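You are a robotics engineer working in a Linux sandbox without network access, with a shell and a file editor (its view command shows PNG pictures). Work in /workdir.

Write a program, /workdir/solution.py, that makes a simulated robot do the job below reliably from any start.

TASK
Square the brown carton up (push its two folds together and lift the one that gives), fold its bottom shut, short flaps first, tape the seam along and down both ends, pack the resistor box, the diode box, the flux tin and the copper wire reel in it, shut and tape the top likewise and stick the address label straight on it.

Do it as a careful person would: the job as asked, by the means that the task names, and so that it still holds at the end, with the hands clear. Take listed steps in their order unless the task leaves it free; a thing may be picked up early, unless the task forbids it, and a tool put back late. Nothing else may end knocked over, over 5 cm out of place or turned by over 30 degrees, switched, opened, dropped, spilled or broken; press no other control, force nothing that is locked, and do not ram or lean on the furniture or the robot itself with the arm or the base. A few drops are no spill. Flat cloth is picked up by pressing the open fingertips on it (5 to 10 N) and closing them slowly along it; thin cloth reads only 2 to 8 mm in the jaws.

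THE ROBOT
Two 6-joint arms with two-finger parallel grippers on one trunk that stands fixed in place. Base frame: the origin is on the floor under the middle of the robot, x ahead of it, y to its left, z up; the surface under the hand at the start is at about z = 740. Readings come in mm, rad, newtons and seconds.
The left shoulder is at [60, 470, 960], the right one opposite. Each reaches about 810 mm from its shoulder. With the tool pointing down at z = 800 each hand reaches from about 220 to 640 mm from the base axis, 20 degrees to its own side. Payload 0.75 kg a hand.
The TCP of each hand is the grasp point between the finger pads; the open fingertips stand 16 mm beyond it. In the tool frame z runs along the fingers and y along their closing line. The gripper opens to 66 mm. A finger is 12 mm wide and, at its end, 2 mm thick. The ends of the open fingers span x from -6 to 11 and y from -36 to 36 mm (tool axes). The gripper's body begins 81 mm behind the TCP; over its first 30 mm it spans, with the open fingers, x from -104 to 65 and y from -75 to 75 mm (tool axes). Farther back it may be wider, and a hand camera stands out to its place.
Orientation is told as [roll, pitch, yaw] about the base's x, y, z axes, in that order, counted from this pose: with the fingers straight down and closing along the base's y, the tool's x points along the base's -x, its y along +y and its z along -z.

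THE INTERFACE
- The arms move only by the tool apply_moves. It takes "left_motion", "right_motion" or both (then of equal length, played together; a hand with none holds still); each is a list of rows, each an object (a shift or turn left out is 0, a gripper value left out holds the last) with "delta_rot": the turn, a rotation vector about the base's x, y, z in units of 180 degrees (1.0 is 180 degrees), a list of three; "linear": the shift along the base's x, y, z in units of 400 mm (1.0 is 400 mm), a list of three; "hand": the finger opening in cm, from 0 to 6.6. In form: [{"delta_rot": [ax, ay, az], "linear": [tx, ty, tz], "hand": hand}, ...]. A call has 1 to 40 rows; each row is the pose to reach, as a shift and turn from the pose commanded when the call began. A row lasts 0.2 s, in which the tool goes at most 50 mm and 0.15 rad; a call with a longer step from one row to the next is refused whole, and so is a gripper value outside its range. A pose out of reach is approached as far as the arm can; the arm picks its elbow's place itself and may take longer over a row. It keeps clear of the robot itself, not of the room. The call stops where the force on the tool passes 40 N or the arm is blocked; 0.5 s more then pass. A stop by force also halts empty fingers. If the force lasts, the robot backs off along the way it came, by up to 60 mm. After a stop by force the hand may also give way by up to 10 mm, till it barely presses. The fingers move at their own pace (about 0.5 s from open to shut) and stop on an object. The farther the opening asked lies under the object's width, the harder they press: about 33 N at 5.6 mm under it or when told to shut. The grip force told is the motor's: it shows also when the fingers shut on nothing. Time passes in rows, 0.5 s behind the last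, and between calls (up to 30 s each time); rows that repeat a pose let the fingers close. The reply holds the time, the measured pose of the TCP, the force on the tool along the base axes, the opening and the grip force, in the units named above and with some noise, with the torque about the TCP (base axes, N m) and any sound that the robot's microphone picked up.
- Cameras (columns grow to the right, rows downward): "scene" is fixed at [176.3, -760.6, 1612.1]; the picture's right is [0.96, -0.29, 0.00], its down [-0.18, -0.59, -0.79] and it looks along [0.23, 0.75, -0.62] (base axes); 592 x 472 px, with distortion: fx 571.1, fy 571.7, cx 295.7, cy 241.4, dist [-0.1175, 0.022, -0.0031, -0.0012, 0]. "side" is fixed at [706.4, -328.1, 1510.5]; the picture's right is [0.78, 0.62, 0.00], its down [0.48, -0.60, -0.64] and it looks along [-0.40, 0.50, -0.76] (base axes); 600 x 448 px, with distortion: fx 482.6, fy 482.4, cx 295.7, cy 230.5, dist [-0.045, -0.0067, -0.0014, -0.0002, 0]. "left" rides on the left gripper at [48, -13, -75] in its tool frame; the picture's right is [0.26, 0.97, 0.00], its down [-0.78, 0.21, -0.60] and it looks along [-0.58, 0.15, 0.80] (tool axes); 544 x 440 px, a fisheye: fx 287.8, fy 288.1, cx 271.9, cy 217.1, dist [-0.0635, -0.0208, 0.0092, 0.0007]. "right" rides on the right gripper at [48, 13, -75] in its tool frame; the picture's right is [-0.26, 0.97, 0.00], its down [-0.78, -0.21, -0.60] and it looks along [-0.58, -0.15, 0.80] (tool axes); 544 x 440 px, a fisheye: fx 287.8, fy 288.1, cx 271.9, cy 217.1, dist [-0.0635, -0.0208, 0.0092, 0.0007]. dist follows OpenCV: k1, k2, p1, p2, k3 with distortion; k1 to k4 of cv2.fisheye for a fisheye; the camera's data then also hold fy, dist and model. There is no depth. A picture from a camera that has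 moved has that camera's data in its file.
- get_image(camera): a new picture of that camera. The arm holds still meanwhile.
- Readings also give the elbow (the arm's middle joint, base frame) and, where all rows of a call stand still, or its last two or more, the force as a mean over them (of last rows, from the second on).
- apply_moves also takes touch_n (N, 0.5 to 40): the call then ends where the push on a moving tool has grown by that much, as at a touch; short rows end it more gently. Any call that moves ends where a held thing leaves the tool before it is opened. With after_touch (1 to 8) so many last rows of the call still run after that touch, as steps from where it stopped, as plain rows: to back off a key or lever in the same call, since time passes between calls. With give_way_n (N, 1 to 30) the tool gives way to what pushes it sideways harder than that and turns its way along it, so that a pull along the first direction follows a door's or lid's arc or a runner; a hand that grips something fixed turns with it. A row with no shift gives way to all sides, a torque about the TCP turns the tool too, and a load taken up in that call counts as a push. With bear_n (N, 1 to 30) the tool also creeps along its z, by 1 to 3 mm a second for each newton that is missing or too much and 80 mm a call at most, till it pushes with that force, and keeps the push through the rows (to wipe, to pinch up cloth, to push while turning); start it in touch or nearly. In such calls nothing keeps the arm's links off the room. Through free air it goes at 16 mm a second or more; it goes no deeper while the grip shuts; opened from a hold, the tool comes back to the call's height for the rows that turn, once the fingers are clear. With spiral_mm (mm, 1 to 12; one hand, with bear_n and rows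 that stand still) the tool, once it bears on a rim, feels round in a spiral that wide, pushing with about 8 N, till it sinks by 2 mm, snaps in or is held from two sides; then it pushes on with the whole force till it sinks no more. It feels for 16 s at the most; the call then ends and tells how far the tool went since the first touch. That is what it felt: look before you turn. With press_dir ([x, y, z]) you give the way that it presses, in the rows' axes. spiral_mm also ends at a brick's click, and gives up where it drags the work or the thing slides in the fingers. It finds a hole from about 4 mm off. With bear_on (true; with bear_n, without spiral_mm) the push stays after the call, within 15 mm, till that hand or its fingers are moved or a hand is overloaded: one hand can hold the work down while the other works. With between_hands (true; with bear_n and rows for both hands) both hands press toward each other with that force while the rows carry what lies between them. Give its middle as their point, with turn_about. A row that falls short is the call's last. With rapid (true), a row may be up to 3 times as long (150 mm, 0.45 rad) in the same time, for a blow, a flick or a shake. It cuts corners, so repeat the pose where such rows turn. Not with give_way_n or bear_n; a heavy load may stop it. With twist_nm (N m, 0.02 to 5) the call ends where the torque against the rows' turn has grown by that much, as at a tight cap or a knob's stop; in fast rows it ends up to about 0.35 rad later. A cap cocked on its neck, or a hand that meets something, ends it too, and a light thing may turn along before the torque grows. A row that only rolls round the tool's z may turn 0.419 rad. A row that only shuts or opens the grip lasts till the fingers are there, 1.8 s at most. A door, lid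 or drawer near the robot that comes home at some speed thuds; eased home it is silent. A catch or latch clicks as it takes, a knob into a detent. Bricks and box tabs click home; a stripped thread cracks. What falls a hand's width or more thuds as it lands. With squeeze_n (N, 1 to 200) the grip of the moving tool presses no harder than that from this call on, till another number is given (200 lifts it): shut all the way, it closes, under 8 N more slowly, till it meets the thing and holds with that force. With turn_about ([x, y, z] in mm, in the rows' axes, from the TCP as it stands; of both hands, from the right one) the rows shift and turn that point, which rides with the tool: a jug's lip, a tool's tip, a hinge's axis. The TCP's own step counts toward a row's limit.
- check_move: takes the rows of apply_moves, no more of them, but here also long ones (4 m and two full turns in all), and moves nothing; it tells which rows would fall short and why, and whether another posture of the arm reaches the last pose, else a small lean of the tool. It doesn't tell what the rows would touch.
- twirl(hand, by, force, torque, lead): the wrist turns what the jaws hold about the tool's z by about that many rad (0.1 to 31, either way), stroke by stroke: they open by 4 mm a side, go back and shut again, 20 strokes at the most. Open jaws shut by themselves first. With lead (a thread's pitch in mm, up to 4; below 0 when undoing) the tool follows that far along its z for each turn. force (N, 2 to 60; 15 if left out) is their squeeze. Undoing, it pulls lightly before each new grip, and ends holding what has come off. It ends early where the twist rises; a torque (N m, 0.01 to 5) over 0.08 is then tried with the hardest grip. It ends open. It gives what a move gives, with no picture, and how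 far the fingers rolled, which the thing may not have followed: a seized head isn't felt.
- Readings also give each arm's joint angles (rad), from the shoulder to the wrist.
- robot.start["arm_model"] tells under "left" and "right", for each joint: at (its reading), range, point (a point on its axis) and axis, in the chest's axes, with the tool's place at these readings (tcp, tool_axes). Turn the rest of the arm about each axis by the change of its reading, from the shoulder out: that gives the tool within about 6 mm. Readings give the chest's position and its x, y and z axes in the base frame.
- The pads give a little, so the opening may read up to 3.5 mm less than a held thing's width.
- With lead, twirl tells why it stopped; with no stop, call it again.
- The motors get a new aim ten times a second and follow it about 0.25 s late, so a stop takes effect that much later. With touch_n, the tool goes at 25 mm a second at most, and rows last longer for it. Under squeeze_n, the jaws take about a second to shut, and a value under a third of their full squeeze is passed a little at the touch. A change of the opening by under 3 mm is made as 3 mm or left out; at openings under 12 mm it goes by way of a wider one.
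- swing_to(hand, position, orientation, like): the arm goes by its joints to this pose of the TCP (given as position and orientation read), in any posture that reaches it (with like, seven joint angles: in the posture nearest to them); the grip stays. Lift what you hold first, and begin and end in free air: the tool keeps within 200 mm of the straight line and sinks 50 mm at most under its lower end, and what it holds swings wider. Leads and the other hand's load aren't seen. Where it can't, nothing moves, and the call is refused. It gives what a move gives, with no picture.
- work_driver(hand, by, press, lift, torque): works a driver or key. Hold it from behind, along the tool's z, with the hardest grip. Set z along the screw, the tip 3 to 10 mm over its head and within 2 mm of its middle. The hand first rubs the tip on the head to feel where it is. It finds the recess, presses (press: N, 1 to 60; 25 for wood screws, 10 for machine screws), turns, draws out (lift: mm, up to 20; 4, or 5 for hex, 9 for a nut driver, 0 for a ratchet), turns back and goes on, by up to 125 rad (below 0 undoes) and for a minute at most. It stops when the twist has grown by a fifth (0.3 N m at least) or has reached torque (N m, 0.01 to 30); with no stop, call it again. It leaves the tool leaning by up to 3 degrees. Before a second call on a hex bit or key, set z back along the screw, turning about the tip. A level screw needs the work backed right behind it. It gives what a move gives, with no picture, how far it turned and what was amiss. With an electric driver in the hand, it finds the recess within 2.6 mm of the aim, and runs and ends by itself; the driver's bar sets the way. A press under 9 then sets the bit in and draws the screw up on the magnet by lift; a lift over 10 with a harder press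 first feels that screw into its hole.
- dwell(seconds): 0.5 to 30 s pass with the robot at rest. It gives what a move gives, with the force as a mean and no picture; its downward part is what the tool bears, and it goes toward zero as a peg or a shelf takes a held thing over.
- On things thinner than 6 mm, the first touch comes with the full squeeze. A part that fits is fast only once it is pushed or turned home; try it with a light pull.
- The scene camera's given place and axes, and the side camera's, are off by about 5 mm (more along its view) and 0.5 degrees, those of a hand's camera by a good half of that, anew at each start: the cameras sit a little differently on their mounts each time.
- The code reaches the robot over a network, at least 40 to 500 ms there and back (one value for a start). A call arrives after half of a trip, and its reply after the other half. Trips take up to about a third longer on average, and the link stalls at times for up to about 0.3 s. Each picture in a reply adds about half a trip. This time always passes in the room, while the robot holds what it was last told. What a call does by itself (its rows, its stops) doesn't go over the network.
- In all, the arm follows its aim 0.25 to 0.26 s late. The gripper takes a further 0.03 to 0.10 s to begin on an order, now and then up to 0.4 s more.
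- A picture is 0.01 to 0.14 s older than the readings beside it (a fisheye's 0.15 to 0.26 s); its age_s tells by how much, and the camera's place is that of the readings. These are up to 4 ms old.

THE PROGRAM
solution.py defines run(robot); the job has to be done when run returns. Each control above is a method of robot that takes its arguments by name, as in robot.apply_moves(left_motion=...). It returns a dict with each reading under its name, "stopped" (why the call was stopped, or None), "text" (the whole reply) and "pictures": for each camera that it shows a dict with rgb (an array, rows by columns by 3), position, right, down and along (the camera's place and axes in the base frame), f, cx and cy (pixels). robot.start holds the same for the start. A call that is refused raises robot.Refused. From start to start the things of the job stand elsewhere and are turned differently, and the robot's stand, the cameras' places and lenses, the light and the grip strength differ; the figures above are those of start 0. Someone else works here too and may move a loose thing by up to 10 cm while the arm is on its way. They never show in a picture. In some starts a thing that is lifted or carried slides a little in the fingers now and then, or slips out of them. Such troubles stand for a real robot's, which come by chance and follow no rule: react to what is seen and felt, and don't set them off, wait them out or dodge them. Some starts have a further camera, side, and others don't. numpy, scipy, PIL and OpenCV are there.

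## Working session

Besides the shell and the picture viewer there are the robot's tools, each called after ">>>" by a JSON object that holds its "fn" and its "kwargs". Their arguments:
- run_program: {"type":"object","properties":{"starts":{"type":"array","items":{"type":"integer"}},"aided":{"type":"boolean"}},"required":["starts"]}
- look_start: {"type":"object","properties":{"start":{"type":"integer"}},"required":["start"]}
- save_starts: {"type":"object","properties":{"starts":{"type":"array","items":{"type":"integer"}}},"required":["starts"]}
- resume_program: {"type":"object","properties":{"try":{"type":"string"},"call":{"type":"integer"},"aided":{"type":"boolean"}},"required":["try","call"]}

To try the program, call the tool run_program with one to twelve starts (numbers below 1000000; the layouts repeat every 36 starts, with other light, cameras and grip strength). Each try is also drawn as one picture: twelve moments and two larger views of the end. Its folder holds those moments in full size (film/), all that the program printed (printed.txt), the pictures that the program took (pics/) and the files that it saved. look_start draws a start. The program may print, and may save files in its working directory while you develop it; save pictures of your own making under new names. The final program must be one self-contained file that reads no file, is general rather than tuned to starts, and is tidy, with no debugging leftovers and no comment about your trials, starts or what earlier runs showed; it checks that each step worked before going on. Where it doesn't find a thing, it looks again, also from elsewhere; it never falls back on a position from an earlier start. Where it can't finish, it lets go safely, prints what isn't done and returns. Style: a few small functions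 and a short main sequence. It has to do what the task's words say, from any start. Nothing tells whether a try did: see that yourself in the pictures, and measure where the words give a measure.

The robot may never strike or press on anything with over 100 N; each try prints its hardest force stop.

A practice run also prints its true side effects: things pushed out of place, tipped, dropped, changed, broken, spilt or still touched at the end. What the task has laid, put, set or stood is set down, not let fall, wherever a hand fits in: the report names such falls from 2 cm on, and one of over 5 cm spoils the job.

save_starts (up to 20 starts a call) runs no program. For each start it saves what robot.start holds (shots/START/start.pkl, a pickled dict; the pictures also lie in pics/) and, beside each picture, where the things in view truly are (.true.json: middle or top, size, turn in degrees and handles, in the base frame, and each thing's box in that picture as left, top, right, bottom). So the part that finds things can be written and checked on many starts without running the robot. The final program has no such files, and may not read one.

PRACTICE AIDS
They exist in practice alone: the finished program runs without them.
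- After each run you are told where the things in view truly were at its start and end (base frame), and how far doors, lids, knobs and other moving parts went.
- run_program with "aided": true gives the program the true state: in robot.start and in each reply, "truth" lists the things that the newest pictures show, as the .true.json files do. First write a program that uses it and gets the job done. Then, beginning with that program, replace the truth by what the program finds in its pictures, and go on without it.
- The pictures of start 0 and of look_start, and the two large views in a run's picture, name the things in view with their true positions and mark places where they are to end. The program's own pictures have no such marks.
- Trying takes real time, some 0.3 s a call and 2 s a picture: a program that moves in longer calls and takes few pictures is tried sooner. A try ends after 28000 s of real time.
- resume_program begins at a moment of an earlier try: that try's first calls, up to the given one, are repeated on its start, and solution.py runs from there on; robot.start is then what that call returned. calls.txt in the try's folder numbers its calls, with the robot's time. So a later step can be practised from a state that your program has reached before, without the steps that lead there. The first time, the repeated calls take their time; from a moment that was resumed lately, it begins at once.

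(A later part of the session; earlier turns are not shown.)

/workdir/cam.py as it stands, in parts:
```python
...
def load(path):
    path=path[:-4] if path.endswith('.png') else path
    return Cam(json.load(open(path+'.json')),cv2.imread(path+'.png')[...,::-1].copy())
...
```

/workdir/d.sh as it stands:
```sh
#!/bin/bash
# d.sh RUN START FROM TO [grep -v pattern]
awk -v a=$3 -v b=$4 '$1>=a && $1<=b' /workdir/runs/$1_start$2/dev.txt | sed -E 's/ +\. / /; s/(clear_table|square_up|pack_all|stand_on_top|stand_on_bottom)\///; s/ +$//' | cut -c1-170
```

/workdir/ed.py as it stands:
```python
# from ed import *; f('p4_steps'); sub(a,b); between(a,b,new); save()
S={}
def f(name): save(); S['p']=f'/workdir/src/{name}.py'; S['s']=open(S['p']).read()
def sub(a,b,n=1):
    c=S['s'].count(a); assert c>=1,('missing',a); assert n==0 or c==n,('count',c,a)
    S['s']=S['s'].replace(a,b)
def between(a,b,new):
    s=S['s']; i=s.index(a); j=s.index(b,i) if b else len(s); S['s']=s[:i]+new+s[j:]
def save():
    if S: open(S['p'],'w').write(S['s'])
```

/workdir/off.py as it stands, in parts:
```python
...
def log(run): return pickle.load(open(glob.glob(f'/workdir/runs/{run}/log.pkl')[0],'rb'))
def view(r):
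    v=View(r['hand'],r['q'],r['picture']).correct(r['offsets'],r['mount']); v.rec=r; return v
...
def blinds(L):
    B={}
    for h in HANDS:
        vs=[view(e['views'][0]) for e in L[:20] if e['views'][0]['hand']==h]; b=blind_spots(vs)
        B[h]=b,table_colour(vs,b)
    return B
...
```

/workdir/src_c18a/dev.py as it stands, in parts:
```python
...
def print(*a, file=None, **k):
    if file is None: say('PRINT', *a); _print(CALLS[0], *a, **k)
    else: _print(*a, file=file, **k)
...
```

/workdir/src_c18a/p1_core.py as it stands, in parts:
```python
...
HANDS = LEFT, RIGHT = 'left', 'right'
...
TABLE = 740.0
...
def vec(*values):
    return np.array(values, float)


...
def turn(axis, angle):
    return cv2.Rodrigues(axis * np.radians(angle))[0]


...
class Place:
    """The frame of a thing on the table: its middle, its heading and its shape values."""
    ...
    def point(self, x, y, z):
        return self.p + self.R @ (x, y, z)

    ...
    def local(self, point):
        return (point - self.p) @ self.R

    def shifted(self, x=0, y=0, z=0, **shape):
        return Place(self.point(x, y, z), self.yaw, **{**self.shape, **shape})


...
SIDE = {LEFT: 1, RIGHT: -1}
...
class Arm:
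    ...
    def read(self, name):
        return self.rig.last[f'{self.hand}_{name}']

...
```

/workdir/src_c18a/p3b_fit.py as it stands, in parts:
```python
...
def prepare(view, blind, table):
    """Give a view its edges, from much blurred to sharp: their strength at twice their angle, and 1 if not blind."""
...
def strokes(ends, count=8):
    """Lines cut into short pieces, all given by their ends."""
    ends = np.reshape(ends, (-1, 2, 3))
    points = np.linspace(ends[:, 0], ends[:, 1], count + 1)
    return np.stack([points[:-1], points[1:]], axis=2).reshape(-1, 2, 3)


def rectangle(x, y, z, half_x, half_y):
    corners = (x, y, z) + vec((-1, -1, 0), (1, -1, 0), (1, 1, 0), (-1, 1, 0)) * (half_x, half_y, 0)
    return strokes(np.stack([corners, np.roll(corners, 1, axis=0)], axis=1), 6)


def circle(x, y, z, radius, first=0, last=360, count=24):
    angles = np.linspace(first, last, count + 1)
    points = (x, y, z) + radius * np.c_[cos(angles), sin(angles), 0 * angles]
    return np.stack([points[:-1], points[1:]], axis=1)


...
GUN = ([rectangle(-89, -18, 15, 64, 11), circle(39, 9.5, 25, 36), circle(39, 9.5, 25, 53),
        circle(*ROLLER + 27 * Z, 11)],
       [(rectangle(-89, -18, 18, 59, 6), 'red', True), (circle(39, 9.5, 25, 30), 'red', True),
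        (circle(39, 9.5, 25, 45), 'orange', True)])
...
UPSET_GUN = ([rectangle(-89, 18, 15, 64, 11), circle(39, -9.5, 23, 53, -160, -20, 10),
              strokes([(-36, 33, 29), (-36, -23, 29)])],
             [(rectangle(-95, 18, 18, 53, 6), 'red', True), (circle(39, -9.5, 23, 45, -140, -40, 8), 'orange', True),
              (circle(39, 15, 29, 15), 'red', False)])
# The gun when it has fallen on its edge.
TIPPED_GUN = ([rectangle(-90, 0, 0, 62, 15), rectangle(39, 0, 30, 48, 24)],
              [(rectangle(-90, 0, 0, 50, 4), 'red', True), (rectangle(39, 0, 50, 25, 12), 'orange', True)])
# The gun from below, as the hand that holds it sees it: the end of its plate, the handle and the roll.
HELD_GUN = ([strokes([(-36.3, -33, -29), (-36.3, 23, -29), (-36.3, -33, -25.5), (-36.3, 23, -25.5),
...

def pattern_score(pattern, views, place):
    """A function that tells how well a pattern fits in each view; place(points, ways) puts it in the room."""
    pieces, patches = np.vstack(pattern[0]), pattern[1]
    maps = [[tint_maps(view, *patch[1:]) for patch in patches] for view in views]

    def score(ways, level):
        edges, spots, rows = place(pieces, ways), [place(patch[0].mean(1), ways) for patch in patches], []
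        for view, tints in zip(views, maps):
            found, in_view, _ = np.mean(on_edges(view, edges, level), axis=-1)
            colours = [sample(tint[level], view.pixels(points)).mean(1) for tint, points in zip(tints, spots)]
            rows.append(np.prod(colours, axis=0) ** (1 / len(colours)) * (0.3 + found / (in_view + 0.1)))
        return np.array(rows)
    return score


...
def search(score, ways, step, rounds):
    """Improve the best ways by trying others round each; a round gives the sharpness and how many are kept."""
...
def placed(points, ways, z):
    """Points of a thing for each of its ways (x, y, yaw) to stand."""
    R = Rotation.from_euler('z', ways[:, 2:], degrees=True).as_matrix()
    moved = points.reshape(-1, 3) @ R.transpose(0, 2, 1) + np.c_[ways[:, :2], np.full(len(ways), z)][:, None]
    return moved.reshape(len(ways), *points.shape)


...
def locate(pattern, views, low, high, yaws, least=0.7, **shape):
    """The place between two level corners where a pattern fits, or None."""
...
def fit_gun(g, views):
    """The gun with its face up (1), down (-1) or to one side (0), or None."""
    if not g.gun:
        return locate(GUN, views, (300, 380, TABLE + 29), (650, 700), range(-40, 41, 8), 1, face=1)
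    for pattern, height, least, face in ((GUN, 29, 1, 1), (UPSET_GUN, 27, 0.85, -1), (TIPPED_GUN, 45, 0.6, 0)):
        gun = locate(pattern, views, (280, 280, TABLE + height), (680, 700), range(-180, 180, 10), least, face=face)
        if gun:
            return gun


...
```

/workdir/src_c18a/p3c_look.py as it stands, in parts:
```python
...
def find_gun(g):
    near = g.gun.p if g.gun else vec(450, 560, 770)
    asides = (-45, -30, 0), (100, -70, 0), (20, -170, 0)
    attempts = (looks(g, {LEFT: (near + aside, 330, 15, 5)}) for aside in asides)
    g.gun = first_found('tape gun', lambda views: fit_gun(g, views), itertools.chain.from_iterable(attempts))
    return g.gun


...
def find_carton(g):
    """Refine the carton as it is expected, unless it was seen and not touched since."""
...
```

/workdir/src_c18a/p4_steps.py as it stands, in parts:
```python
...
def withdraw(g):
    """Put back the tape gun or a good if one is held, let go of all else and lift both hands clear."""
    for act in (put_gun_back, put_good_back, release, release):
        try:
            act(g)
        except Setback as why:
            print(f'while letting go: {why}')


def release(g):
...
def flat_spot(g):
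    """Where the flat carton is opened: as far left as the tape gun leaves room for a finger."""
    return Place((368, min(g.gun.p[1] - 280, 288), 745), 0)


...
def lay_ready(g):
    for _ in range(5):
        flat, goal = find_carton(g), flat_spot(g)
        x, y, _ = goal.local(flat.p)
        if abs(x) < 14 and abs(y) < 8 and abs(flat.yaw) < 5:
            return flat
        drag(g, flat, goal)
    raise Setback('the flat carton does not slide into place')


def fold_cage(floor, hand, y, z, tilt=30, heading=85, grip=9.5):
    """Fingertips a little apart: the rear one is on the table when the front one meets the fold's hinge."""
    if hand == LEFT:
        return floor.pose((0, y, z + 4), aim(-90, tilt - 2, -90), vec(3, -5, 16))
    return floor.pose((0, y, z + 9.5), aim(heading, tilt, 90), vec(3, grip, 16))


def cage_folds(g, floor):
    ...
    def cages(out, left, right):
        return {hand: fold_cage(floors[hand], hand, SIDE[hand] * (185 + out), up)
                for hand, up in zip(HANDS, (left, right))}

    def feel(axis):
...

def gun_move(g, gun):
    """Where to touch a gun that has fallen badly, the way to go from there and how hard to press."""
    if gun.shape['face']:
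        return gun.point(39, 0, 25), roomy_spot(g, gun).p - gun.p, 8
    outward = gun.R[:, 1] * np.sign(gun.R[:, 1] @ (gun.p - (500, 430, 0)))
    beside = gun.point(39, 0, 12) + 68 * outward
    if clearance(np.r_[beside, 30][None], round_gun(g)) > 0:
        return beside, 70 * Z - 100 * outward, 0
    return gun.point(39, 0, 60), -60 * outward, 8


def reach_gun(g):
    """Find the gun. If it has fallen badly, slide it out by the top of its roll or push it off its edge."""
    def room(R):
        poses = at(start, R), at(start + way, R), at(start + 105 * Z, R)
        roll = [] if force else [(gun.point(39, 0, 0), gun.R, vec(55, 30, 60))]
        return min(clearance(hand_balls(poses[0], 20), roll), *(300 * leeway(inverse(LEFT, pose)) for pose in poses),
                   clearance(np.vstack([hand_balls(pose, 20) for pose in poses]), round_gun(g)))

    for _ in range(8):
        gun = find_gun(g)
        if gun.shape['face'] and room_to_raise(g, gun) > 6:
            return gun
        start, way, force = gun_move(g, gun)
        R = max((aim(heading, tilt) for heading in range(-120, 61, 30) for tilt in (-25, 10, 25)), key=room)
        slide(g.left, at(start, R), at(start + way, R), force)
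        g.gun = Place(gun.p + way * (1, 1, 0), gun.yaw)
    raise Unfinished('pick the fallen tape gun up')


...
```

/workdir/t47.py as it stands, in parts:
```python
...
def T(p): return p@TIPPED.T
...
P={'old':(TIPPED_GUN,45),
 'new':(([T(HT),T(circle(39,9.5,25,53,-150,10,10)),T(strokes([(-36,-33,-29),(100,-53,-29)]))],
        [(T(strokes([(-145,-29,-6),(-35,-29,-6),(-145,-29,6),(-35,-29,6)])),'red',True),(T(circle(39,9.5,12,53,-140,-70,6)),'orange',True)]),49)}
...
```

View /workdir/v/a.png

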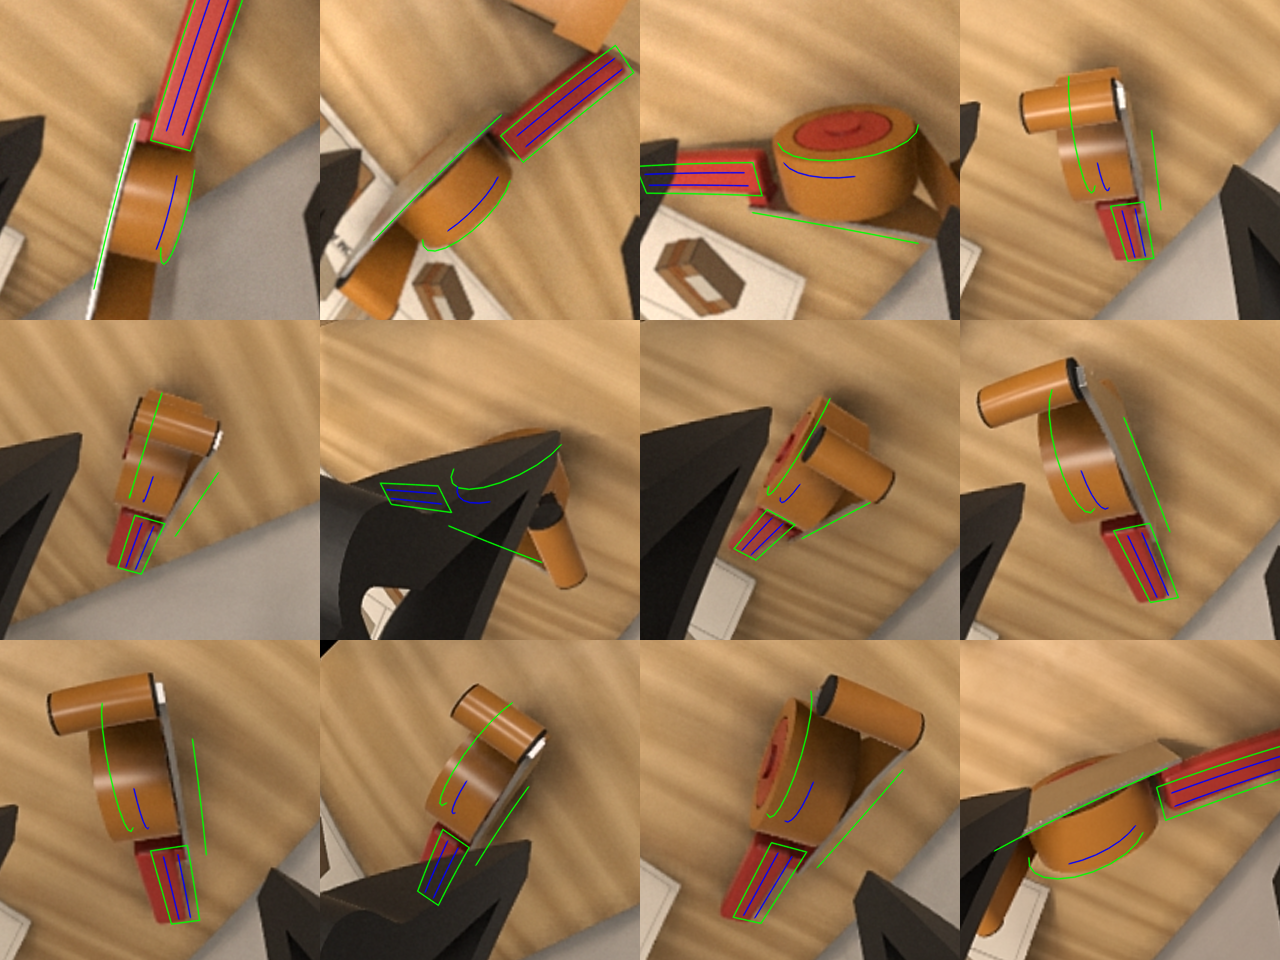

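```bash
cd /workdir; cat > t48.py <<'EOF'
from t47 import *
import sys
RL=strokes([(131.5,-51.5,-25),(131.5,-51.5,25),(153.5,-51.5,-25),(153.5,-51.5,25)],4)
P['new2']=((P['new'][0][0]+[T(RL)],P['new'][0][1]),49)
def BB(r):
    r0={'105':'105_start11','106':'106_start11'}.get(r[:3]); 
    return B
res={k:[] for k in P}
for r,e in EE[int(sys.argv[1])::5]:
    t=e['T']['red tape gun']; d=vec(*t['centre'])-t['handles'][0]; G=Place(t['centre'],np.degrees(np.arctan2(d[1],d[0])))
    v=view(e['views'][0]); 
    try: b=blinds(log(r)) if r.startswith('119') else pickle.load(open('b1010.pkl','rb')) if '1010' in r else pickle.load(open('b11.pkl','rb'))
    except Exception as x: b=B
    prepare(v,*b[LEFT]); out=[]
    for k,(pat,h) in P.items():
        p=locate(pat,[v],(280,280,TABLE+h),(680,700),range(-180,180,10),0)
        q=pattern_score(pat,[v],lambda pts,w:placed(pts,w,TABLE+h))(vec([*p.p[:2],p.yaw]),3).max()
        out.append('%s q%.2f roll %4d,%4d yaw %4d'%(k,q,*G.local(p.point(39,0,0))[:2]-(39,0),(p.yaw-G.yaw+180)%360-180))
    print(r[:3],e['call'],' | '.join(out),flush=True)
EOF
python3 - <<'EOF'
import sys; sys.path.insert(0,'/workdir')
from off import *
for s in ('1010','11'):
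    for d in sorted(glob.glob(f'/workdir/runs/*_start{s}'))[::-1]:
        if os.path.exists(d+'/log.pkl') and 'STAGE 0' in open(d+'/dev.txt').read(400):
            print(d); pickle.dump(blinds(log(d.split('/')[-1])),open(f'/workdir/b{s}.pkl','wb')); break
EOF
(python3 t48.py 0 > o0.txt &  python3 t48.py 2 > o1.txt; wait); cat o0.txt o1.txt
```

```text
/workdir/runs/110_start1010
/workdir/runs/108_start11
105 458 old q1.21 roll   13,   5 yaw    2 | new q1.43 roll    1,  -1 yaw    0 | new2 q1.27 roll    1,  -1 yaw    0
105 494 old q1.15 roll    2,   3 yaw    2 | new q1.21 roll    4,  -1 yaw    0 | new2 q1.14 roll    3,   2 yaw    2
105 574 old q1.13 roll    1,   1 yaw    1 | new q1.35 roll    3,   0 yaw    0 | new2 q1.27 roll    2,  -1 yaw    0
106 684 old q0.27 roll   43, -49 yaw  -66 | new q0.21 roll   70, -77 yaw  -57 | new2 q0.20 roll   70, -77 yaw  -57
106 713 old q0.67 roll    0,  -5 yaw   -4 | new q1.46 roll    4,   4 yaw    0 | new2 q1.27 roll    4,   4 yaw    0
111 841 old q0.81 roll   -5,  17 yaw    1 | new q1.61 roll    0,  11 yaw    0 | new2 q1.62 roll    1,  11 yaw    0
111 869 old q0.77 roll  -11,  13 yaw    0 | new q1.63 roll    5,  14 yaw    0 | new2 q1.53 roll    4,  14 yaw    0
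111 904 old q0.49 roll  -14,  18 yaw    2 | new q1.39 roll    4,  11 yaw    0 | new2 q1.27 roll    4,  11 yaw    0
112 703 old q0.72 roll   -9,  -8 yaw   -2 | new q1.14 roll    1,  -1 yaw    0 | new2 q0.96 roll    1,  -2 yaw    0
113 687 old q0.01 roll   28,-105 yaw  -87 | new q0.01 roll   13, 211 yaw   -8 | new2 q0.01 roll   18, 209 yaw   -8
113 741 old q0.93 roll  -16,   1 yaw   -4 | new q1.47 roll   -3,   9 yaw    0 | new2 q1.30 roll   -3,   9 yaw    0
114 901 old q0.18 roll   20, -36 yaw  -44 | new q0.16 roll   46, -62 yaw  -64 | new2 q0.17 roll   82,  36 yaw    7
114 1077 old q0.64 roll   -1,  27 yaw    8 | new q1.33 roll    2,  15 yaw    1 | new2 q1.20 roll    2,  16 yaw    1
114 1201 old q0.99 roll   16,  20 yaw    7 | new q1.45 roll   16,   6 yaw    1 | new2 q1.39 roll   16,   6 yaw    1
114 1280 old q0.77 roll   -5,  18 yaw    1 | new q1.41 roll    4,  12 yaw    0 | new2 q1.30 roll    3,  12 yaw    0
115 741 old q0.76 roll  -12, -24 yaw  -13 | new q1.05 roll    0,  -3 yaw    0 | new2 q0.92 roll   -7,   0 yaw   -3
115 940 old q0.29 roll   16,  34 yaw   10 | new q0.09 roll   24,   4 yaw   -1 | new2 q0.08 roll   24,   5 yaw    0
116 768 old q0.01 roll   53,  42 yaw -100 | new q0.01 roll  156, 120 yaw  -60 | new2 q0.01 roll   92,   6 yaw   19
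116 939 old q0.78 roll  -13,   5 yaw   -3 | new q1.53 roll   -3,  12 yaw    0 | new2 q1.34 roll   -3,  12 yaw    0
116 1158 old q0.83 roll  -10,  14 yaw    0 | new q1.44 roll    0,  11 yaw    0 | new2 q1.32 roll    1,  11 yaw    0
119 419 old q0.71 roll   -7,  19 yaw   16 | new q1.14 roll   -3,  -1 yaw    3 | new2 q1.01 roll   -3,  -2 yaw    2
119 483 old q0.78 roll   -8,  23 yaw   14 | new q1.29 roll   -4,   0 yaw    3 | new2 q1.13 roll   -4,  -1 yaw    3
119 899 old q0.76 roll   -8,  23 yaw   13 | new q1.28 roll   -3,   0 yaw    3 | new2 q1.14 roll   -3,  -1 yaw    3
105 469 old q1.01 roll    3,   1 yaw    1 | new q1.15 roll    3,   0 yaw    0 | new2 q1.10 roll    3,   0 yaw    0
105 500 old q1.15 roll    1,  -3 yaw    0 | new q1.31 roll    2,  -1 yaw    0 | new2 q1.24 roll    2,   0 yaw    0
106 506 old q1.09 roll    9,   5 yaw    2 | new q1.48 roll    1,   0 yaw    0 | new2 q1.36 roll    1,   0 yaw    0
106 690 old q0.70 roll    0,  -4 yaw   -3 | new q1.24 roll   10,   4 yaw    1 | new2 q1.07 roll   11,   3 yaw    0
111 832 old q0.37 roll  -14,  28 yaw    8 | new q1.09 roll    2,  10 yaw    0 | new2 q0.99 roll    2,  10 yaw    0
111 854 old q0.51 roll  -12,  17 yaw    1 | new q1.40 roll    5,  12 yaw    0 | new2 q1.27 roll    5,  12 yaw    0
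111 881 old q0.75 roll  -11,  13 yaw    0 | new q1.66 roll    5,  14 yaw    0 | new2 q1.54 roll    4,  14 yaw    0
112 687 old q0.01 roll   27,-103 yaw  -87 | new q0.01 roll   15, 210 yaw   -8 | new2 q0.01 roll   15, 210 yaw   -8
112 719 old q0.52 roll  -10,  -9 yaw   -2 | new q0.84 roll    4,  -3 yaw    0 | new2 q0.75 roll    5,  -3 yaw    0
113 713 old q0.70 roll  -11,  -6 yaw   -7 | new q1.26 roll   -7,   6 yaw    0 | new2 q1.11 roll  -14,   8 yaw    0
113 758 old q0.98 roll  -13,   9 yaw   -1 | new q1.56 roll   -1,   8 yaw   -1 | new2 q1.42 roll    0,   8 yaw   -1
114 912 old q0.80 roll  -13,   8 yaw   -1 | new q1.60 roll    4,  13 yaw    0 | new2 q1.45 roll    3,  10 yaw    0
114 1089 old q0.89 roll   -3,  14 yaw    0 | new q1.42 roll    4,  12 yaw    0 | new2 q1.31 roll    3,  12 yaw    0
114 1271 old q0.38 roll  -11,  33 yaw    8 | new q1.14 roll    4,  17 yaw    2 | new2 q1.12 roll    4,  17 yaw    1
114 1299 old q0.92 roll   -9,  11 yaw    0 | new q1.45 roll    2,  11 yaw    0 | new2 q1.34 roll    2,  11 yaw    0
115 768 old q0.78 roll   -8, -14 yaw   -8 | new q1.15 roll    0,  -3 yaw    0 | new2 q0.97 roll   -6,   0 yaw   -2
115 946 old q0.59 roll  -11,  20 yaw    6 | new q1.30 roll   -2,   8 yaw    0 | new2 q1.19 roll   -2,  12 yaw    1
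116 774 old q0.70 roll  -15,   2 yaw   -3 | new q1.50 roll    3,   7 yaw    0 | new2 q1.31 roll   -5,   9 yaw    0
116 1141 old q0.27 roll   15,  50 yaw   14 | new q0.06 roll   65,  77 yaw   67 | new2 q0.06 roll   16,  17 yaw    4
119 400 old q0.17 roll  -14, -54 yaw  -12 | new q0.40 roll  -22,-111 yaw  -41 | new2 q0.34 roll  -22,-111 yaw  -41
119 443 old q0.70 roll   -7,  24 yaw   15 | new q1.29 roll   -3,   0 yaw    3 | new2 q1.14 roll   -3,   0 yaw    3
119 838 old q0.71 roll   -7,  20 yaw   13 | new q1.29 roll   -3,   0 yaw    3 | new2 q1.14 roll   -3,   0 yaw    3
119 925 old q0.74 roll   -8,  23 yaw   14 | new q1.29 roll   -4,   0 yaw    3 | new2 q1.15 roll   -4,   0 yaw    3
```

```bash
cd /workdir; cat > e1.py <<'EOF'
from ed import *
f('p3b_fit')
between("# The gun when it has fallen on its edge.","# The gun from below","")
sub('''def pattern_score(pattern, views, place):''','''def tipped_gun(pitch):
    """The gun when it has fallen onto the rim of its roll: the upper sides of its handle, roll and plate."""
    def put(pieces):
        return (pieces - (39, 9.5, 0)) @ (turn(Y, -pitch) @ turn(X, -90)).T + 39 * X

    def handle(half_x, half_z):
        return put(rectangle(-89, 0, 29, half_x, half_z) @ turn(X, 90).T)

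    rim, plate = circle(39, 9.5, 25, 53, pitch - 170, pitch - 10, 10), strokes([(-36, -33, -29), (100, -53, -29)])
    return ([handle(64, 15), put(rim), put(plate)],
            [(handle(55, 6), 'red', True), (put(circle(39, 9.5, 12, 53, -140, -70, 6)), 'orange', True)])


def pattern_score(pattern, views, place):''')
sub('''    for pattern, height, least, face in ((GUN, 29, 1, 1), (UPSET_GUN, 27, 0.85, -1), (TIPPED_GUN, 45, 0.6, 0)):
''','''    for pattern, height, least, face in ((GUN, 29, 1, 1), (UPSET_GUN, 27, 0.85, -1),
                                         (tipped_gun(20), 53, 0.8, 0), (tipped_gun(-48), 53, 0.7, 0)):
''')
f('p4_steps')
sub('def gun_move(g, gun):','def gun_move(g, gun, lower):')
sub('gun.point(39, 0, 12) + 68 * outward','gun.point(39, 0, 4 - lower) + 68 * outward')
sub('return gun.point(39, 0, 60), -60 * outward, 8','return gun.point(39, 0, 52), -60 * outward, 8')
sub('''    for _ in range(8):
        gun = find_gun(g)''','''    for lower in (0, 12) * 5:
        gun = find_gun(g)''')
sub('gun_move(g, gun)\n','gun_move(g, gun, lower)\n')
save()
EOF
python3 e1.py; cat > t48.py <<'EOF'
from off import *
E=pickle.load(open('tipped.pkl','rb')); seen=set(); EE=[]
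for r,e in E:
    k=(tuple(e['T']['red tape gun']['centre']),tuple(np.round(e['views'][0]['q'],1)))
    if k not in seen: seen.add(k); EE.append((r,e))
C=[x for x in EE if x[1]['T']['red tape gun']['centre'][2]>800]; Bs=[x for x in EE if x[1]['T']['red tape gun']['centre'][2]<800]
B=blinds(log('119_start3000')); ims=[]
for r,e in (C if sys.argv[1]=='C' else Bs[1::7]):
    t=e['T']['red tape gun']; d=vec(*t['centre'])-t['handles'][0]; G=Place(t['centre'],np.degrees(np.arctan2(d[1],d[0])))
    G=G.shifted(-20 if t['centre'][2]>800 else 1)
    v=view(e['views'][0]); 
    b=B if r.startswith('119') else pickle.load(open('b1010.pkl','rb')) if '1010' in r else pickle.load(open('b11.pkl','rb'))
    prepare(v,*b[LEFT]); out=[]
    for k in (20,-48):
        pat,h=tipped_gun(k),53
        p=locate(pat,[v],(280,280,TABLE+h),(680,700),range(-180,180,10),0)
        q=pattern_score(pat,[v],lambda pts,w:placed(pts,w,TABLE+h))(vec([*p.p[:2],p.yaw]),3).max()
        out.append('%s q%.2f roll %4d,%4d yaw %4d'%(k,q,*G.local(p.point(39,0,0))[:2]-(39,0),(p.yaw-G.yaw+180)%360-180))
    print(r[:3],e['call'],t['centre'][2],' | '.join(out),flush=True)
EOF
(python3 t48.py C > o0.txt &  python3 t48.py B > o1.txt; wait); cat o0.txt o1.txt
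```

```text
114 842 827.0 20 q0.46 roll   17,   7 yaw  -32 | -48 q1.25 roll   -2,  13 yaw    1
114 845 827.0 20 q0.63 roll   24,   5 yaw  -25 | -48 q0.84 roll   -1,  11 yaw    4
114 848 827.0 20 q0.42 roll   39,  -1 yaw  -41 | -48 q0.73 roll   -3,  11 yaw    0
114 851 827.0 20 q0.61 roll   -5,  22 yaw    1 | -48 q0.37 roll  -54,  20 yaw    5
114 854 827.0 20 q0.64 roll   32,  23 yaw   25 | -48 q0.59 roll   -5,  12 yaw    1
114 857 827.0 20 q0.64 roll   70,   9 yaw   -5 | -48 q1.00 roll   -2,  12 yaw    1
114 860 827.0 20 q0.87 roll   14,  15 yaw  -13 | -48 q1.26 roll    1,  11 yaw    0
114 869 827.0 20 q0.94 roll   21,   7 yaw    0 | -48 q1.43 roll   -5,   9 yaw    0
114 879 827.0 20 q0.86 roll    9,   8 yaw   -6 | -48 q1.16 roll   -3,   7 yaw   -1
114 888 827.0 20 q1.05 roll   17,   8 yaw   -3 | -48 q1.37 roll    0,   9 yaw   -1
115 1177 827.0 20 q0.12 roll  103, -46 yaw  -14 | -48 q0.83 roll    0,  11 yaw    1
115 1180 827.0 20 q0.94 roll   24,   3 yaw  -39 | -48 q0.99 roll    0,  11 yaw    0
115 1183 827.0 20 q0.75 roll   26,  12 yaw  -12 | -48 q1.19 roll    2,  12 yaw    0
105 461 789.0 20 q1.39 roll    2,  -1 yaw    0 | -48 q0.68 roll  -93,  -7 yaw    8
105 513 789.0 20 q0.95 roll    3,   2 yaw    2 | -48 q0.64 roll  -73, -18 yaw   23
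106 684 789.0 20 q0.32 roll   22, -54 yaw  -76 | -48 q0.41 roll   21,  40 yaw -138
111 832 789.0 20 q1.11 roll    0,   9 yaw    0 | -48 q0.29 roll   -5,  14 yaw  119
111 866 789.0 20 q1.30 roll    5,  11 yaw    0 | -48 q0.30 roll   -5,   5 yaw   18
111 907 789.0 20 q1.57 roll    5,  15 yaw    0 | -48 q0.42 roll   -6,  14 yaw    1
112 722 789.0 20 q1.37 roll   -6,   2 yaw    0 | -48 q0.64 roll  -45,  18 yaw  -55
113 741 789.0 20 q1.48 roll   -5,   9 yaw    0 | -48 q0.45 roll  -39,  19 yaw  -40
114 912 789.0 20 q1.49 roll    4,  13 yaw    0 | -48 q0.43 roll   -5,  13 yaw   -5
114 1106 789.0 20 q1.44 roll    3,  12 yaw    0 | -48 q0.37 roll  -12,  12 yaw   10
114 1290 789.0 20 q1.44 roll   -2,  10 yaw    0 | -48 q0.39 roll  -16,   3 yaw   18
115 780 789.0 20 q1.24 roll   -6,   2 yaw    0 | -48 q0.67 roll  -40,  19 yaw  -71
116 768 789.0 20 q0.01 roll  150, 129 yaw  -59 | -48 q0.01 roll  128, 158 yaw  119
116 1141 789.0 20 q0.08 roll   24,  26 yaw    6 | -48 q0.24 roll   49,  21 yaw   68
119 406 789.0 20 q1.31 roll   -5,   0 yaw    3 | -48 q0.73 roll  -67, -27 yaw   40
119 495 789.0 20 q1.25 roll   -4,   0 yaw    3 | -48 q0.44 roll  -50, -35 yaw   66
```

```bash
cd /workdir; ./d.sh 119 2019 172 212 | cut -c1-150; echo; ./d.sh 119 3007 178 204 | cut -c1-150
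```

```text
172 lay_ready/drag/slide t350 l 392,141,767 e0,2,1 F-4,4,1 w20
173 lay_ready/drag/slide t351 l 394,140,760 e-2,3,-1 F1,0,2 w20
174 lay_ready/drag/slide t352 l 394,139,756 e-2,3,-1 F-1,1,2 w20
175 lay_ready/drag/slide t353 l 393,140,753 e-2,2,-2 F-2,2,5 w20
176 lay_ready/drag/slide t354 l 394,140,753 e-2,2,-4 F0,0,25 w20
177 lay_ready/drag/slide t355 l 368,143,753 e0,0,-5 F9,-5,9 w20
178 lay_ready/drag/slide t357 l 367,141,846 e1,2,3 F-1,-1,-3 w20
179 lay_ready/find_carton t360 l 347,364,1062 e0,1,3 F5,-2,1 w66
180 lay_ready/find_carton t364 r 251,79,1008 e-1,1,-2 F-2,-7,-1 w66
184 lay_ready/find_carton carton TRUE 367,284,746 y-1 llying s2 c0 n0 f0 r0 l0 t1 GOT 363,287,745 y-1 llying s2 c0 n0 f0 r0 l0 q100,49 1.2s
185 cage_folds t371 l 368,491,848 e1,1,-1 F2,1,3 w66
186 cage_folds t375 r 364,80,852 e0,-1,-3 F-2,-4,2 w66
187 cage_folds t377 l 369,489,762 e-1,-1,0 F2,0,2 w6 r 365,81,765 e-1,0,0 F0,-1,2 w15
188 cage_folds t378 l 370,486,755 e-2,0,-5 F-3,0,17 w4
189 cage_folds t379 l 370,486,755 e-2,0,-4 F-2,0,17 w4
190 cage_folds t381 r 365,85,748 e-2,-1,-11 F-7,-15,17 w15
191 cage_folds t383 l 365,466,755 e3,7,0 F4,4,-2 w6 r 358,104,748 e6,-6,-3 F-6,-10,5 w15
192 cage_folds t385 l 366,491,758 e2,0,3 F-1,-1,-4 w6 r 361,77,748 e2,3,6 F2,5,-4 w15
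193 cage_folds t387 l 369,488,754 e-1,-2,0 F1,2,2 w6 r 366,83,747 e-3,1,-4 F-5,-8,7 w12
194 cage_folds t389 l 364,464,754 e4,8,1 F4,3,-4 w6 r 358,104,747 e5,-6,-2 F-4,-9,4 w12
195 cage_folds t391 l 366,491,758 e2,0,2 F0,-1,-4 w6 r 361,77,749 e2,2,4 F3,4,-4 w12
196 cage_folds t392 l 369,487,754 e-1,-1,0 F1,0,2 w6 r 365,84,746 e-2,0,-2 F-2,-4,4 w8
197 cage_folds t394 l 364,465,755 e3,8,0 F5,2,-3 w6 r 356,105,746 e7,-7,-1 F-5,-8,3 w8
198 cage_folds t396 l 367,491,759 e1,0,2 F0,0,-4 w6 r 362,77,749 e1,2,5 F4,6,-4 w8
199 cage_folds t398 l 369,488,755 e-1,-1,0 F2,1,2 w6 r 366,84,746 e-3,0,-3 F-5,-9,7 w8
199 PRINT square the carton up: a fingertip slides over its fold
200 withdraw/release t399 l 369,488,755 e0,0,0 F0,0,-1 w6
201 withdraw/release t400 l 370,487,756 e0,1,-1 F-2,-2,5 w20
202 withdraw/release t403 l 369,511,857 e0,0,2 F0,0,-4 w21
203 withdraw/release t404 r 366,85,746 e1,0,0 F-2,-2,0 w8
204 withdraw/release t405 r 366,88,750 e0,-3,-4 F2,5,0 w23
205 withdraw/release t408 r 364,58,849 e0,1,1 F0,0,-3 w23
206 withdraw/release t409 l 370,512,859 e0,0,0 F-1,0,-1 w21
207 withdraw/release t410 l 370,512,859 e0,0,0 F0,0,-1 w36
208 withdraw/release t412 l 369,522,895 e1,14,68 F2,1,2 w36 stopped in row 7 (left hand): the arm was blocked (forearm on something outside); the comm
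209 withdraw/release t412 l 369,522,895 e0,0,0 F0,0,0 w36
210 withdraw/release t413 r 364,59,851 e0,0,0 F0,0,-1 w23
210 PRINT while letting go: stopped in row 7 (left hand): the arm was blocked (forearm on something outside); the commanded pose is now the measured o
211 find_carton t417 l 342,369,1063 e-1,0,2 F0,0,-3 w66
212 find_carton t421 r 246,84,1007 e0,0,-1 F0,0,-4 w66

178 lay_ready/find_carton t392 l 346,340,1064 e0,2,1 F1,-1,-3 w66
179 lay_ready/find_carton t395 r 251,55,1008 e0,2,-2 F-2,-7,-2 w66
183 lay_ready/find_carton carton TRUE 364,262,746 y-1 llying s2 c0 n0 f0 r0 l0 t1 GOT 366,266,745 y-0 llying s2 c0 n0 f0 r0 l0 q85,85 1.3s
184 cage_folds t404 l 369,471,847 e1,0,-1 F2,0,2 w66
185 cage_folds t408 r 370,58,851 e-1,0,-2 F-4,-5,2 w66
186 cage_folds t409 l 369,470,764 e0,-3,-2 F1,0,1 w5 r 369,57,765 e-1,3,0 F-1,-3,2 w15
187 cage_folds t410 l 370,467,761 e-1,0,1 F2,0,2 w5 r 366,61,763 e2,0,2 F-2,-6,2 w15
188 cage_folds t411 r 368,61,764 e0,-1,1 F-5,-7,1 w15
189 cage_folds t413 l 370,465,752 e-1,1,-3 F-2,3,15 w5
190 cage_folds t414 l 371,465,752 e-2,1,-6 F-8,2,24 w4
191 cage_folds t415 l 372,464,752 e-2,1,-5 F-2,3,16 w4
192 cage_folds t417 r 370,63,746 e-2,0,-9 F-10,-16,18 w15
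193 cage_folds t419 l 367,443,753 e2,9,0 F4,3,0 w5 r 366,83,747 e2,-6,-4 F-4,-12,6 w14
194 cage_folds t421 l 368,467,754 e2,2,4 F0,-1,-4 w5 r 367,56,746 e2,2,5 F4,6,-4 w15
195 cage_folds t423 l 369,464,749 e0,2,3 F0,0,3 w5 r 370,63,745 e-2,0,-3 F-6,-11,10 w12
196 cage_folds t425 l 367,443,751 e2,8,2 F4,3,0 w5 r 365,80,745 e3,-3,-2 F-4,-12,6 w11
197 cage_folds t427 l 368,468,755 e1,2,3 F0,0,-4 w5 r 366,57,747 e2,2,5 F4,6,-4 w12
198 cage_folds t429 l 369,465,750 e0,1,2 F-1,1,4 w5 r 370,62,744 e-2,0,-2 F-5,-9,7 w9
199 cage_folds t431 l 366,442,751 e3,9,2 F4,2,-2 w5 r 364,82,744 e5,-5,-1 F-5,-12,6 w8
200 cage_folds t433 l 367,468,754 e2,2,4 F-1,0,-4 w5 r 367,56,747 e2,3,5 F4,6,-3 w9
201 cage_folds t435 l 371,464,751 e-2,1,1 F2,1,2 w5 r 370,63,744 e-2,0,-2 F-5,-9,7 w9
201 PRINT square the carton up: a fingertip slides over its fold
202 withdraw/release t436 l 371,464,751 e0,0,0 F1,0,0 w5
203 withdraw/release t437 l 372,462,753 e-1,2,-2 F-4,-3,8 w19
204 withdraw/release t440 l 370,487,854 e1,0,0 F0,1,-4 w20
```

```bash
cd /workdir; cat > e1.py <<'EOF'
from ed import *
f('p3b_fit')
sub('(tipped_gun(20), 53, 0.8, 0), (tipped_gun(-48), 53, 0.7, 0)','(tipped_gun(-48), 53, 0.8, 0), (tipped_gun(20), 53, 0.8, 0)')
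save()
EOF
python3 e1.py; cat > t49.py <<'EOF'
import re,glob,sys
rows=[]
for d in sorted(sum([glob.glob(f'runs/{r}_*') for r in sys.argv[1:]],[])):
    try: L=open(d+'/dev.txt').read().split('\n')
    except: continue
    gun=None;car=None;blk=[]
    for l in L:
        m=re.search(r'gun TRUE (\d+),(\d+),\d+ y(-?\d+).*GOT (\d+),(\d+)',l)
        if m and not gun: gun=list(map(int,m.groups()))
        m=re.search(r'lay_ready.*TRUE (\d+),(\d+),\d+ y(-?\d+).*GOT (\d+),(\d+)',l)
        if m: car=list(map(int,m.groups()))
        if 'cage_folds' in l:
            m=re.search(r' l (\d+),(\d+),(\d+) e(\S+) F(\S+)',l)
            if m: blk.append((int(m[1]),int(m[2]),int(m[3]),m[5]))
        elif blk and car and gun:
            low=[b for b in blk if int(b[3].split(',')[2])>8]
            if low: b=low[-1]; rows.append((gun[1]-29-(car[1]+185),d[5:],gun,car,b,len(blk),'FAIL' if 'PRINT' in l else ''))
            blk=[]
for r in sorted(rows): print(*r)
EOF
python3 t49.py 117 119 118 | cut -c1-140
```

```text
62 119_start2019 [457, 560, 0, 455, 563] [367, 284, -1, 363, 287] (370, 486, 755, '-2,0,17') 13 FAIL
62 119_start3007 [428, 538, -1, 427, 540] [364, 262, -1, 366, 266] (372, 464, 752, '-2,3,16') 15 FAIL
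63 118_start2020 [448, 547, 5, 443, 545] [367, 270, 1, 369, 267] (371, 466, 740, '-7,0,14') 6 
63 119_start2008 [451, 541, -1, 458, 535] [361, 264, 1, 366, 261] (368, 459, 739, '-8,-1,13') 9 
64 117_start2001 [459, 541, 0, 452, 540] [371, 263, -4, 368, 264] (388, 465, 741, '-2,5,13') 8 
64 117_start2005 [462, 549, -3, 458, 552] [366, 271, -1, 363, 270] (369, 472, 742, '-13,6,25') 5 
64 117_start2008 [451, 541, -1, 459, 534] [367, 263, -1, 372, 255] (380, 455, 739, '-8,4,20') 6 FAIL
64 117_start2008 [451, 541, -1, 459, 534] [367, 263, -1, 372, 255] (390, 459, 739, '-6,0,12') 5 
64 119_start1008 [452, 548, 3, 448, 548] [369, 270, -1, 368, 268] (371, 466, 738, '-4,0,9') 7 
64 119_start3008 [439, 549, -1, 430, 549] [371, 271, -1, 364, 268] (368, 467, 739, '-6,2,16') 8 
65 118_start2018 [456, 549, -1, 468, 546] [358, 270, 1, 367, 270] (373, 473, 747, '-12,0,28') 5 
65 119_start3003 [437, 544, -1, 436, 543] [362, 265, -1, 365, 266] (375, 465, 741, '-3,0,14') 8 
66 117_start2000 [439, 549, -1, 428, 548] [375, 269, -2, 368, 271] (377, 464, 739, '0,20,12') 5 
66 119_start2019 [457, 560, 0, 455, 563] [369, 280, -1, 365, 283] (370, 484, 746, '0,5,10') 10 
66 119_start3006 [494, 545, -2, 499, 543] [360, 265, -1, 370, 265] (376, 465, 741, '-6,1,10') 8 
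67 118_start2019 [457, 560, 0, 455, 563] [367, 279, 1, 364, 283] (360, 483, 744, '-13,5,35') 6 FAIL
67 119_start3007 [428, 538, -1, 427, 540] [370, 257, 0, 371, 261] (373, 461, 742, '-8,3,22') 7 
68 118_start2014 [433, 559, 1, 434, 558] [372, 277, 2, 372, 275] (368, 475, 742, '-13,4,29') 6 
68 119_start3001 [444, 550, 0, 446, 546] [360, 268, 1, 362, 268] (362, 467, 738, '-6,0,15') 8 
69 118_start2013 [452, 548, 4, 456, 549] [380, 265, 3, 382, 267] (378, 469, 744, '-1,4,11') 7 
70 117_start2002 [443, 550, 0, 432, 553] [375, 266, -1, 371, 270] (374, 460, 739, '-1,18,12') 6 
70 117_start2003 [466, 557, -1, 468, 559] [365, 273, -1, 367, 277] (374, 478, 744, '0,4,10') 7 
70 119_start3005 [485, 555, 0, 494, 548] [355, 271, -1, 363, 268] (371, 467, 743, '-5,2,13') 8 
71 118_start2017 [498, 543, -2, 501, 541] [365, 258, -1, 372, 260] (377, 460, 740, '-6,3,16') 4 
72 117_start2007 [437, 543, -3, 431, 544] [378, 257, -3, 375, 259] (391, 459, 742, '-10,4,20') 5 
72 118_start2015 [492, 546, 4, 498, 542] [360, 260, -1, 370, 261] (378, 462, 740, '-8,3,16') 5 
73 118_start2021 [439, 554, 1, 442, 550] [371, 267, -3, 376, 266] (389, 466, 741, '-9,5,20') 5 
85 117_start2011 [468, 588, -1, 470, 590] [353, 289, -4, 356, 291] (376, 492, 742, '-10,6,25') 5 
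86 117_start2006 [461, 586, -1, 457, 588] [369, 286, -1, 370, 290] (375, 491, 741, '-9,4,20') 4 
92 119_start3002 [424, 594, -4, 414, 594] [373, 288, -2, 367, 292] (373, 491, 740, '-8,1,18') 8 
95 117_start2004 [491, 591, 1, 479, 597] [367, 282, 2, 362, 284] (352, 484, 740, '-8,2,17') 4 
96 118_start2012 [470, 600, -3, 480, 594] [363, 290, 1, 368, 287] (368, 486, 742, '-11,3,24') 4 
99 119_start3004 [445, 603, -1, 451, 601] [361, 290, 1, 365, 290] (363, 489, 742, '-8,3,22') 7 
100 119_start3000 [444, 600, 0, 430, 602] [372, 286, -3, 366, 291] (374, 489, 739, '-4,2,15') 7 
103 117_start2009 [494, 603, -1, 496, 599] [373, 286, 2, 378, 286] (372, 488, 742, '-11,3,20') 6 
```

```bash
cd /workdir; cat > e1.py <<'EOF'
from ed import *
f('p4_steps')
sub('''            act(g)
        except Setback as why:
            print(f'while letting go: {why}')
''','''            act(g)
            if act is release:
                return
        except Setback as why:
            print(f'while letting go: {why}')
''')
sub('''        flat, goal = find_carton(g), flat_spot(g)
        x, y, _ = goal.local(flat.p)
        if abs(x) < 14 and abs(y) < 8 and''','''        flat, goal = find_carton(g), flat_spot(g).shifted(y=-3)
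        x, y, _ = goal.local(flat.p)
        if abs(x) < 14 and abs(y) < 7 and''')
sub('''        return {hand: fold_cage(floors[hand], hand, SIDE[hand] * (185 + out), up)
                for hand, up in zip(HANDS, (left, right))}
''','''        """Farther out the left hand stands steeper, to keep off the tape gun's handle."""
        return {LEFT: fold_cage(floors[LEFT], LEFT, 185 + out, left, np.interp(out, (4, 10), (30, 22))),
                RIGHT: fold_cage(floors[RIGHT], RIGHT, -185 - out, right)}
''')
save()
EOF
python3 e1.py; ./d.sh 119 3008 488 506 | cut -c1-160; echo; ./d.sh 119 3008 640 682 | cut -c1-160
```

```text
491 pack_goods/find_goods/find_good good resistor box TRUE 349,-29,755 y1  GOT 343,-31,755 y1  q101,134 3.5s
491 pack_goods/find_goods/find_good good diode box TRUE 430,-1,754 y12  GOT 423,-3,754 y11  q47,124 2.0s
491 pack_goods/find_goods/find_good good flux tin TRUE 426,-81,753 y2  GOT 418,-83,753 y0  q0,195 0.1s
491 pack_goods/find_goods/find_good good copper wire reel TRUE 338,-101,756 y170  GOT 333,-102,756 y0  q140,211 0.1s
492 pack_goods/pack/pick t1074 r 290,-298,1027 e0,-2,3 F3,2,2 w66
493 pack_goods/pack/pick t1078 l 398,-8,870 e1,-1,-2 F-5,8,0 w66
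495 pack_goods/pack/pick/find_good good diode box TRUE 430,-1,754 y12  GOT 423,-1,754 y11  q126 1.1s
496 pack_goods/pack/pick t1082 l 435,2,837 e0,-1,-3 F-5,10,0 w62
497 pack_goods/pack/pick/straddle t1083 l 435,1,792 e0,0,-3 F1,-3,3 w62
498 pack_goods/pack/pick/straddle t1084 l 437,0,789 e-2,1,0 F-6,10,0 w62
499 pack_goods/pack/pick/straddle t1085 l 436,3,787 e-1,-2,2 F6,-11,-2 w62
500 pack_goods/pack/pick/straddle t1087 l 433,1,790 e2,0,-1 F0,3,-3 w62
501 pack_goods/pack/pick/straddle t1088 l 433,0,758 e2,1,-4 F0,-1,2 w62
502 pack_goods/pack/pick/straddle t1089 l 433,2,750 e2,-1,4 F-5,9,2 w62
503 pack_goods/pack/pick/straddle t1090 l 436,0,754 e-2,1,0 F6,-11,-2 w62
504 pack_goods/pack/pick t1092 l 437,0,754 e-2,1,0 F5,-6,-2 w0
504 PRINT pack the goods: it is not in the fingers
505 withdraw/release t1093 l 437,0,755 e0,0,-1 F-3,5,0 w0
506 withdraw/release t1095 l 437,0,755 e0,0,-1 F1,0,-2 w15

640 pack_goods/park/pick t1382 l 429,100,754 e-1,1,0 F-1,0,8 w42
641 pack_goods/park/pick t1384 l 427,102,858 e1,-1,6 F0,1,-4 w42
642 pack_goods/park/set_down t1389 l 387,0,865 e0,0,-1 F-6,6,0 w42
643 pack_goods/park/set_down t1390 l 386,1,801 e1,0,-2 F1,-2,1 w42
644 pack_goods/park/set_down t1391 l 386,1,797 e1,-1,2 F1,0,3 w42
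645 pack_goods/park/set_down t1393 l 386,0,797 e0,1,2 F3,-3,-3 w42
646 pack_goods/park/set_down t1395 l 385,2,754 e2,-1,1 F-2,4,4 w42
647 pack_goods/park/set_down t1397 l 386,2,753 e1,-2,2 F-1,1,1 w53
648 pack_goods/park/set_down t1398 l 388,2,793 e-1,-2,1 F0,2,-3 w53
649 pack_goods/park/set_down t1399 l 389,1,862 e-2,0,2 F0,1,-4 w53
650 pack_goods/park/find_good t1402 l 409,214,1048 e0,2,3 F6,-3,3 w66
651 pack_goods/park/find_good t1406 r 377,-51,1018 e2,0,0 F-6,-8,-5 w66
655 pack_goods/park/find_good good diode box TRUE 393,15,754 y-90  GOT 386,13,754 y-90  q82,127 4.8s
656 pack_goods/pack/pick t1418 r 290,-298,1027 e0,-2,3 F2,3,2 w66
657 pack_goods/pack/pick t1421 l 385,38,867 e1,0,1 F1,-2,3 w66
659 pack_goods/pack/pick/find_good good diode box TRUE 393,15,754 y-90  GOT 386,16,754 y-90  q135 2.3s
660 pack_goods/pack/pick t1426 l 385,2,834 e1,1,0 F-5,5,0 w62
661 pack_goods/pack/pick/straddle t1427 l 385,2,788 e1,1,1 F1,-2,1 w62
662 pack_goods/pack/pick/straddle t1429 l 385,6,786 e0,-3,3 F6,-6,-2 w62
663 pack_goods/pack/pick/straddle t1430 l 387,5,789 e0,-1,0 F0,1,-3 w62
664 pack_goods/pack/pick/straddle t1431 l 389,1,759 e-3,2,-5 F0,-1,1 w62
665 pack_goods/pack/pick/straddle t1432 l 386,4,754 e0,0,0 F-1,0,1 w62
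666 pack_goods/pack/pick t1434 l 386,4,753 e0,-1,1 F0,1,5 w42
667 pack_goods/pack/pick t1436 l 386,5,860 e0,-2,4 F-1,1,-4 w42
668 pack_goods/pack t1438 l 386,5,955 e0,-2,4 F1,1,-4 w42
669 pack_goods/pack/set_down t1442 l 383,238,948 e1,1,4 F6,-3,0 w42
670 pack_goods/pack/set_down t1443 l 384,243,809 e-1,-3,-2 F2,0,2 w42
671 pack_goods/pack/set_down t1445 l 383,240,804 e1,-1,3 F-6,5,2 w42
672 pack_goods/pack/set_down t1446 l 383,239,805 e1,1,2 F-1,1,-5 w42
673 pack_goods/pack/set_down t1448 l 388,233,778 e-4,6,-15 F-9,8,27 w42
674 pack_goods/pack/set_down t1450 l 389,233,779 e-5,6,-16 F0,0,0 w53  left hand out of reach, approached as far as the arm can: row 1 (row 1: the arm can't tak
675 pack_goods/pack/set_down t1451 l 389,233,779 e0,0,0 F0,0,0 w53
676 pack_goods/pack/set_down t1452 r 290,-300,1027 e-1,0,0 F1,1,2 w66
676 PRINT pack the goods: a pose was out of reach
677 withdraw/release t1453 l 389,233,779 e0,0,0 F1,-1,0 w53
678 withdraw/release t1455 l 389,232,780 e0,1,-1 F1,-1,0 w66
679 withdraw/release t1458 l 377,251,883 e1,-1,1 F0,-1,-4 w66
680 withdraw/release t1459 r 290,-301,1027 e0,0,0 F0,0,-1 w66
681 withdraw/release t1460 l 377,251,884 e0,0,0 F-1,0,-2 w66
682 withdraw/release t1461 l 377,251,884 e0,0,0 F0,0,-1 w66
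```

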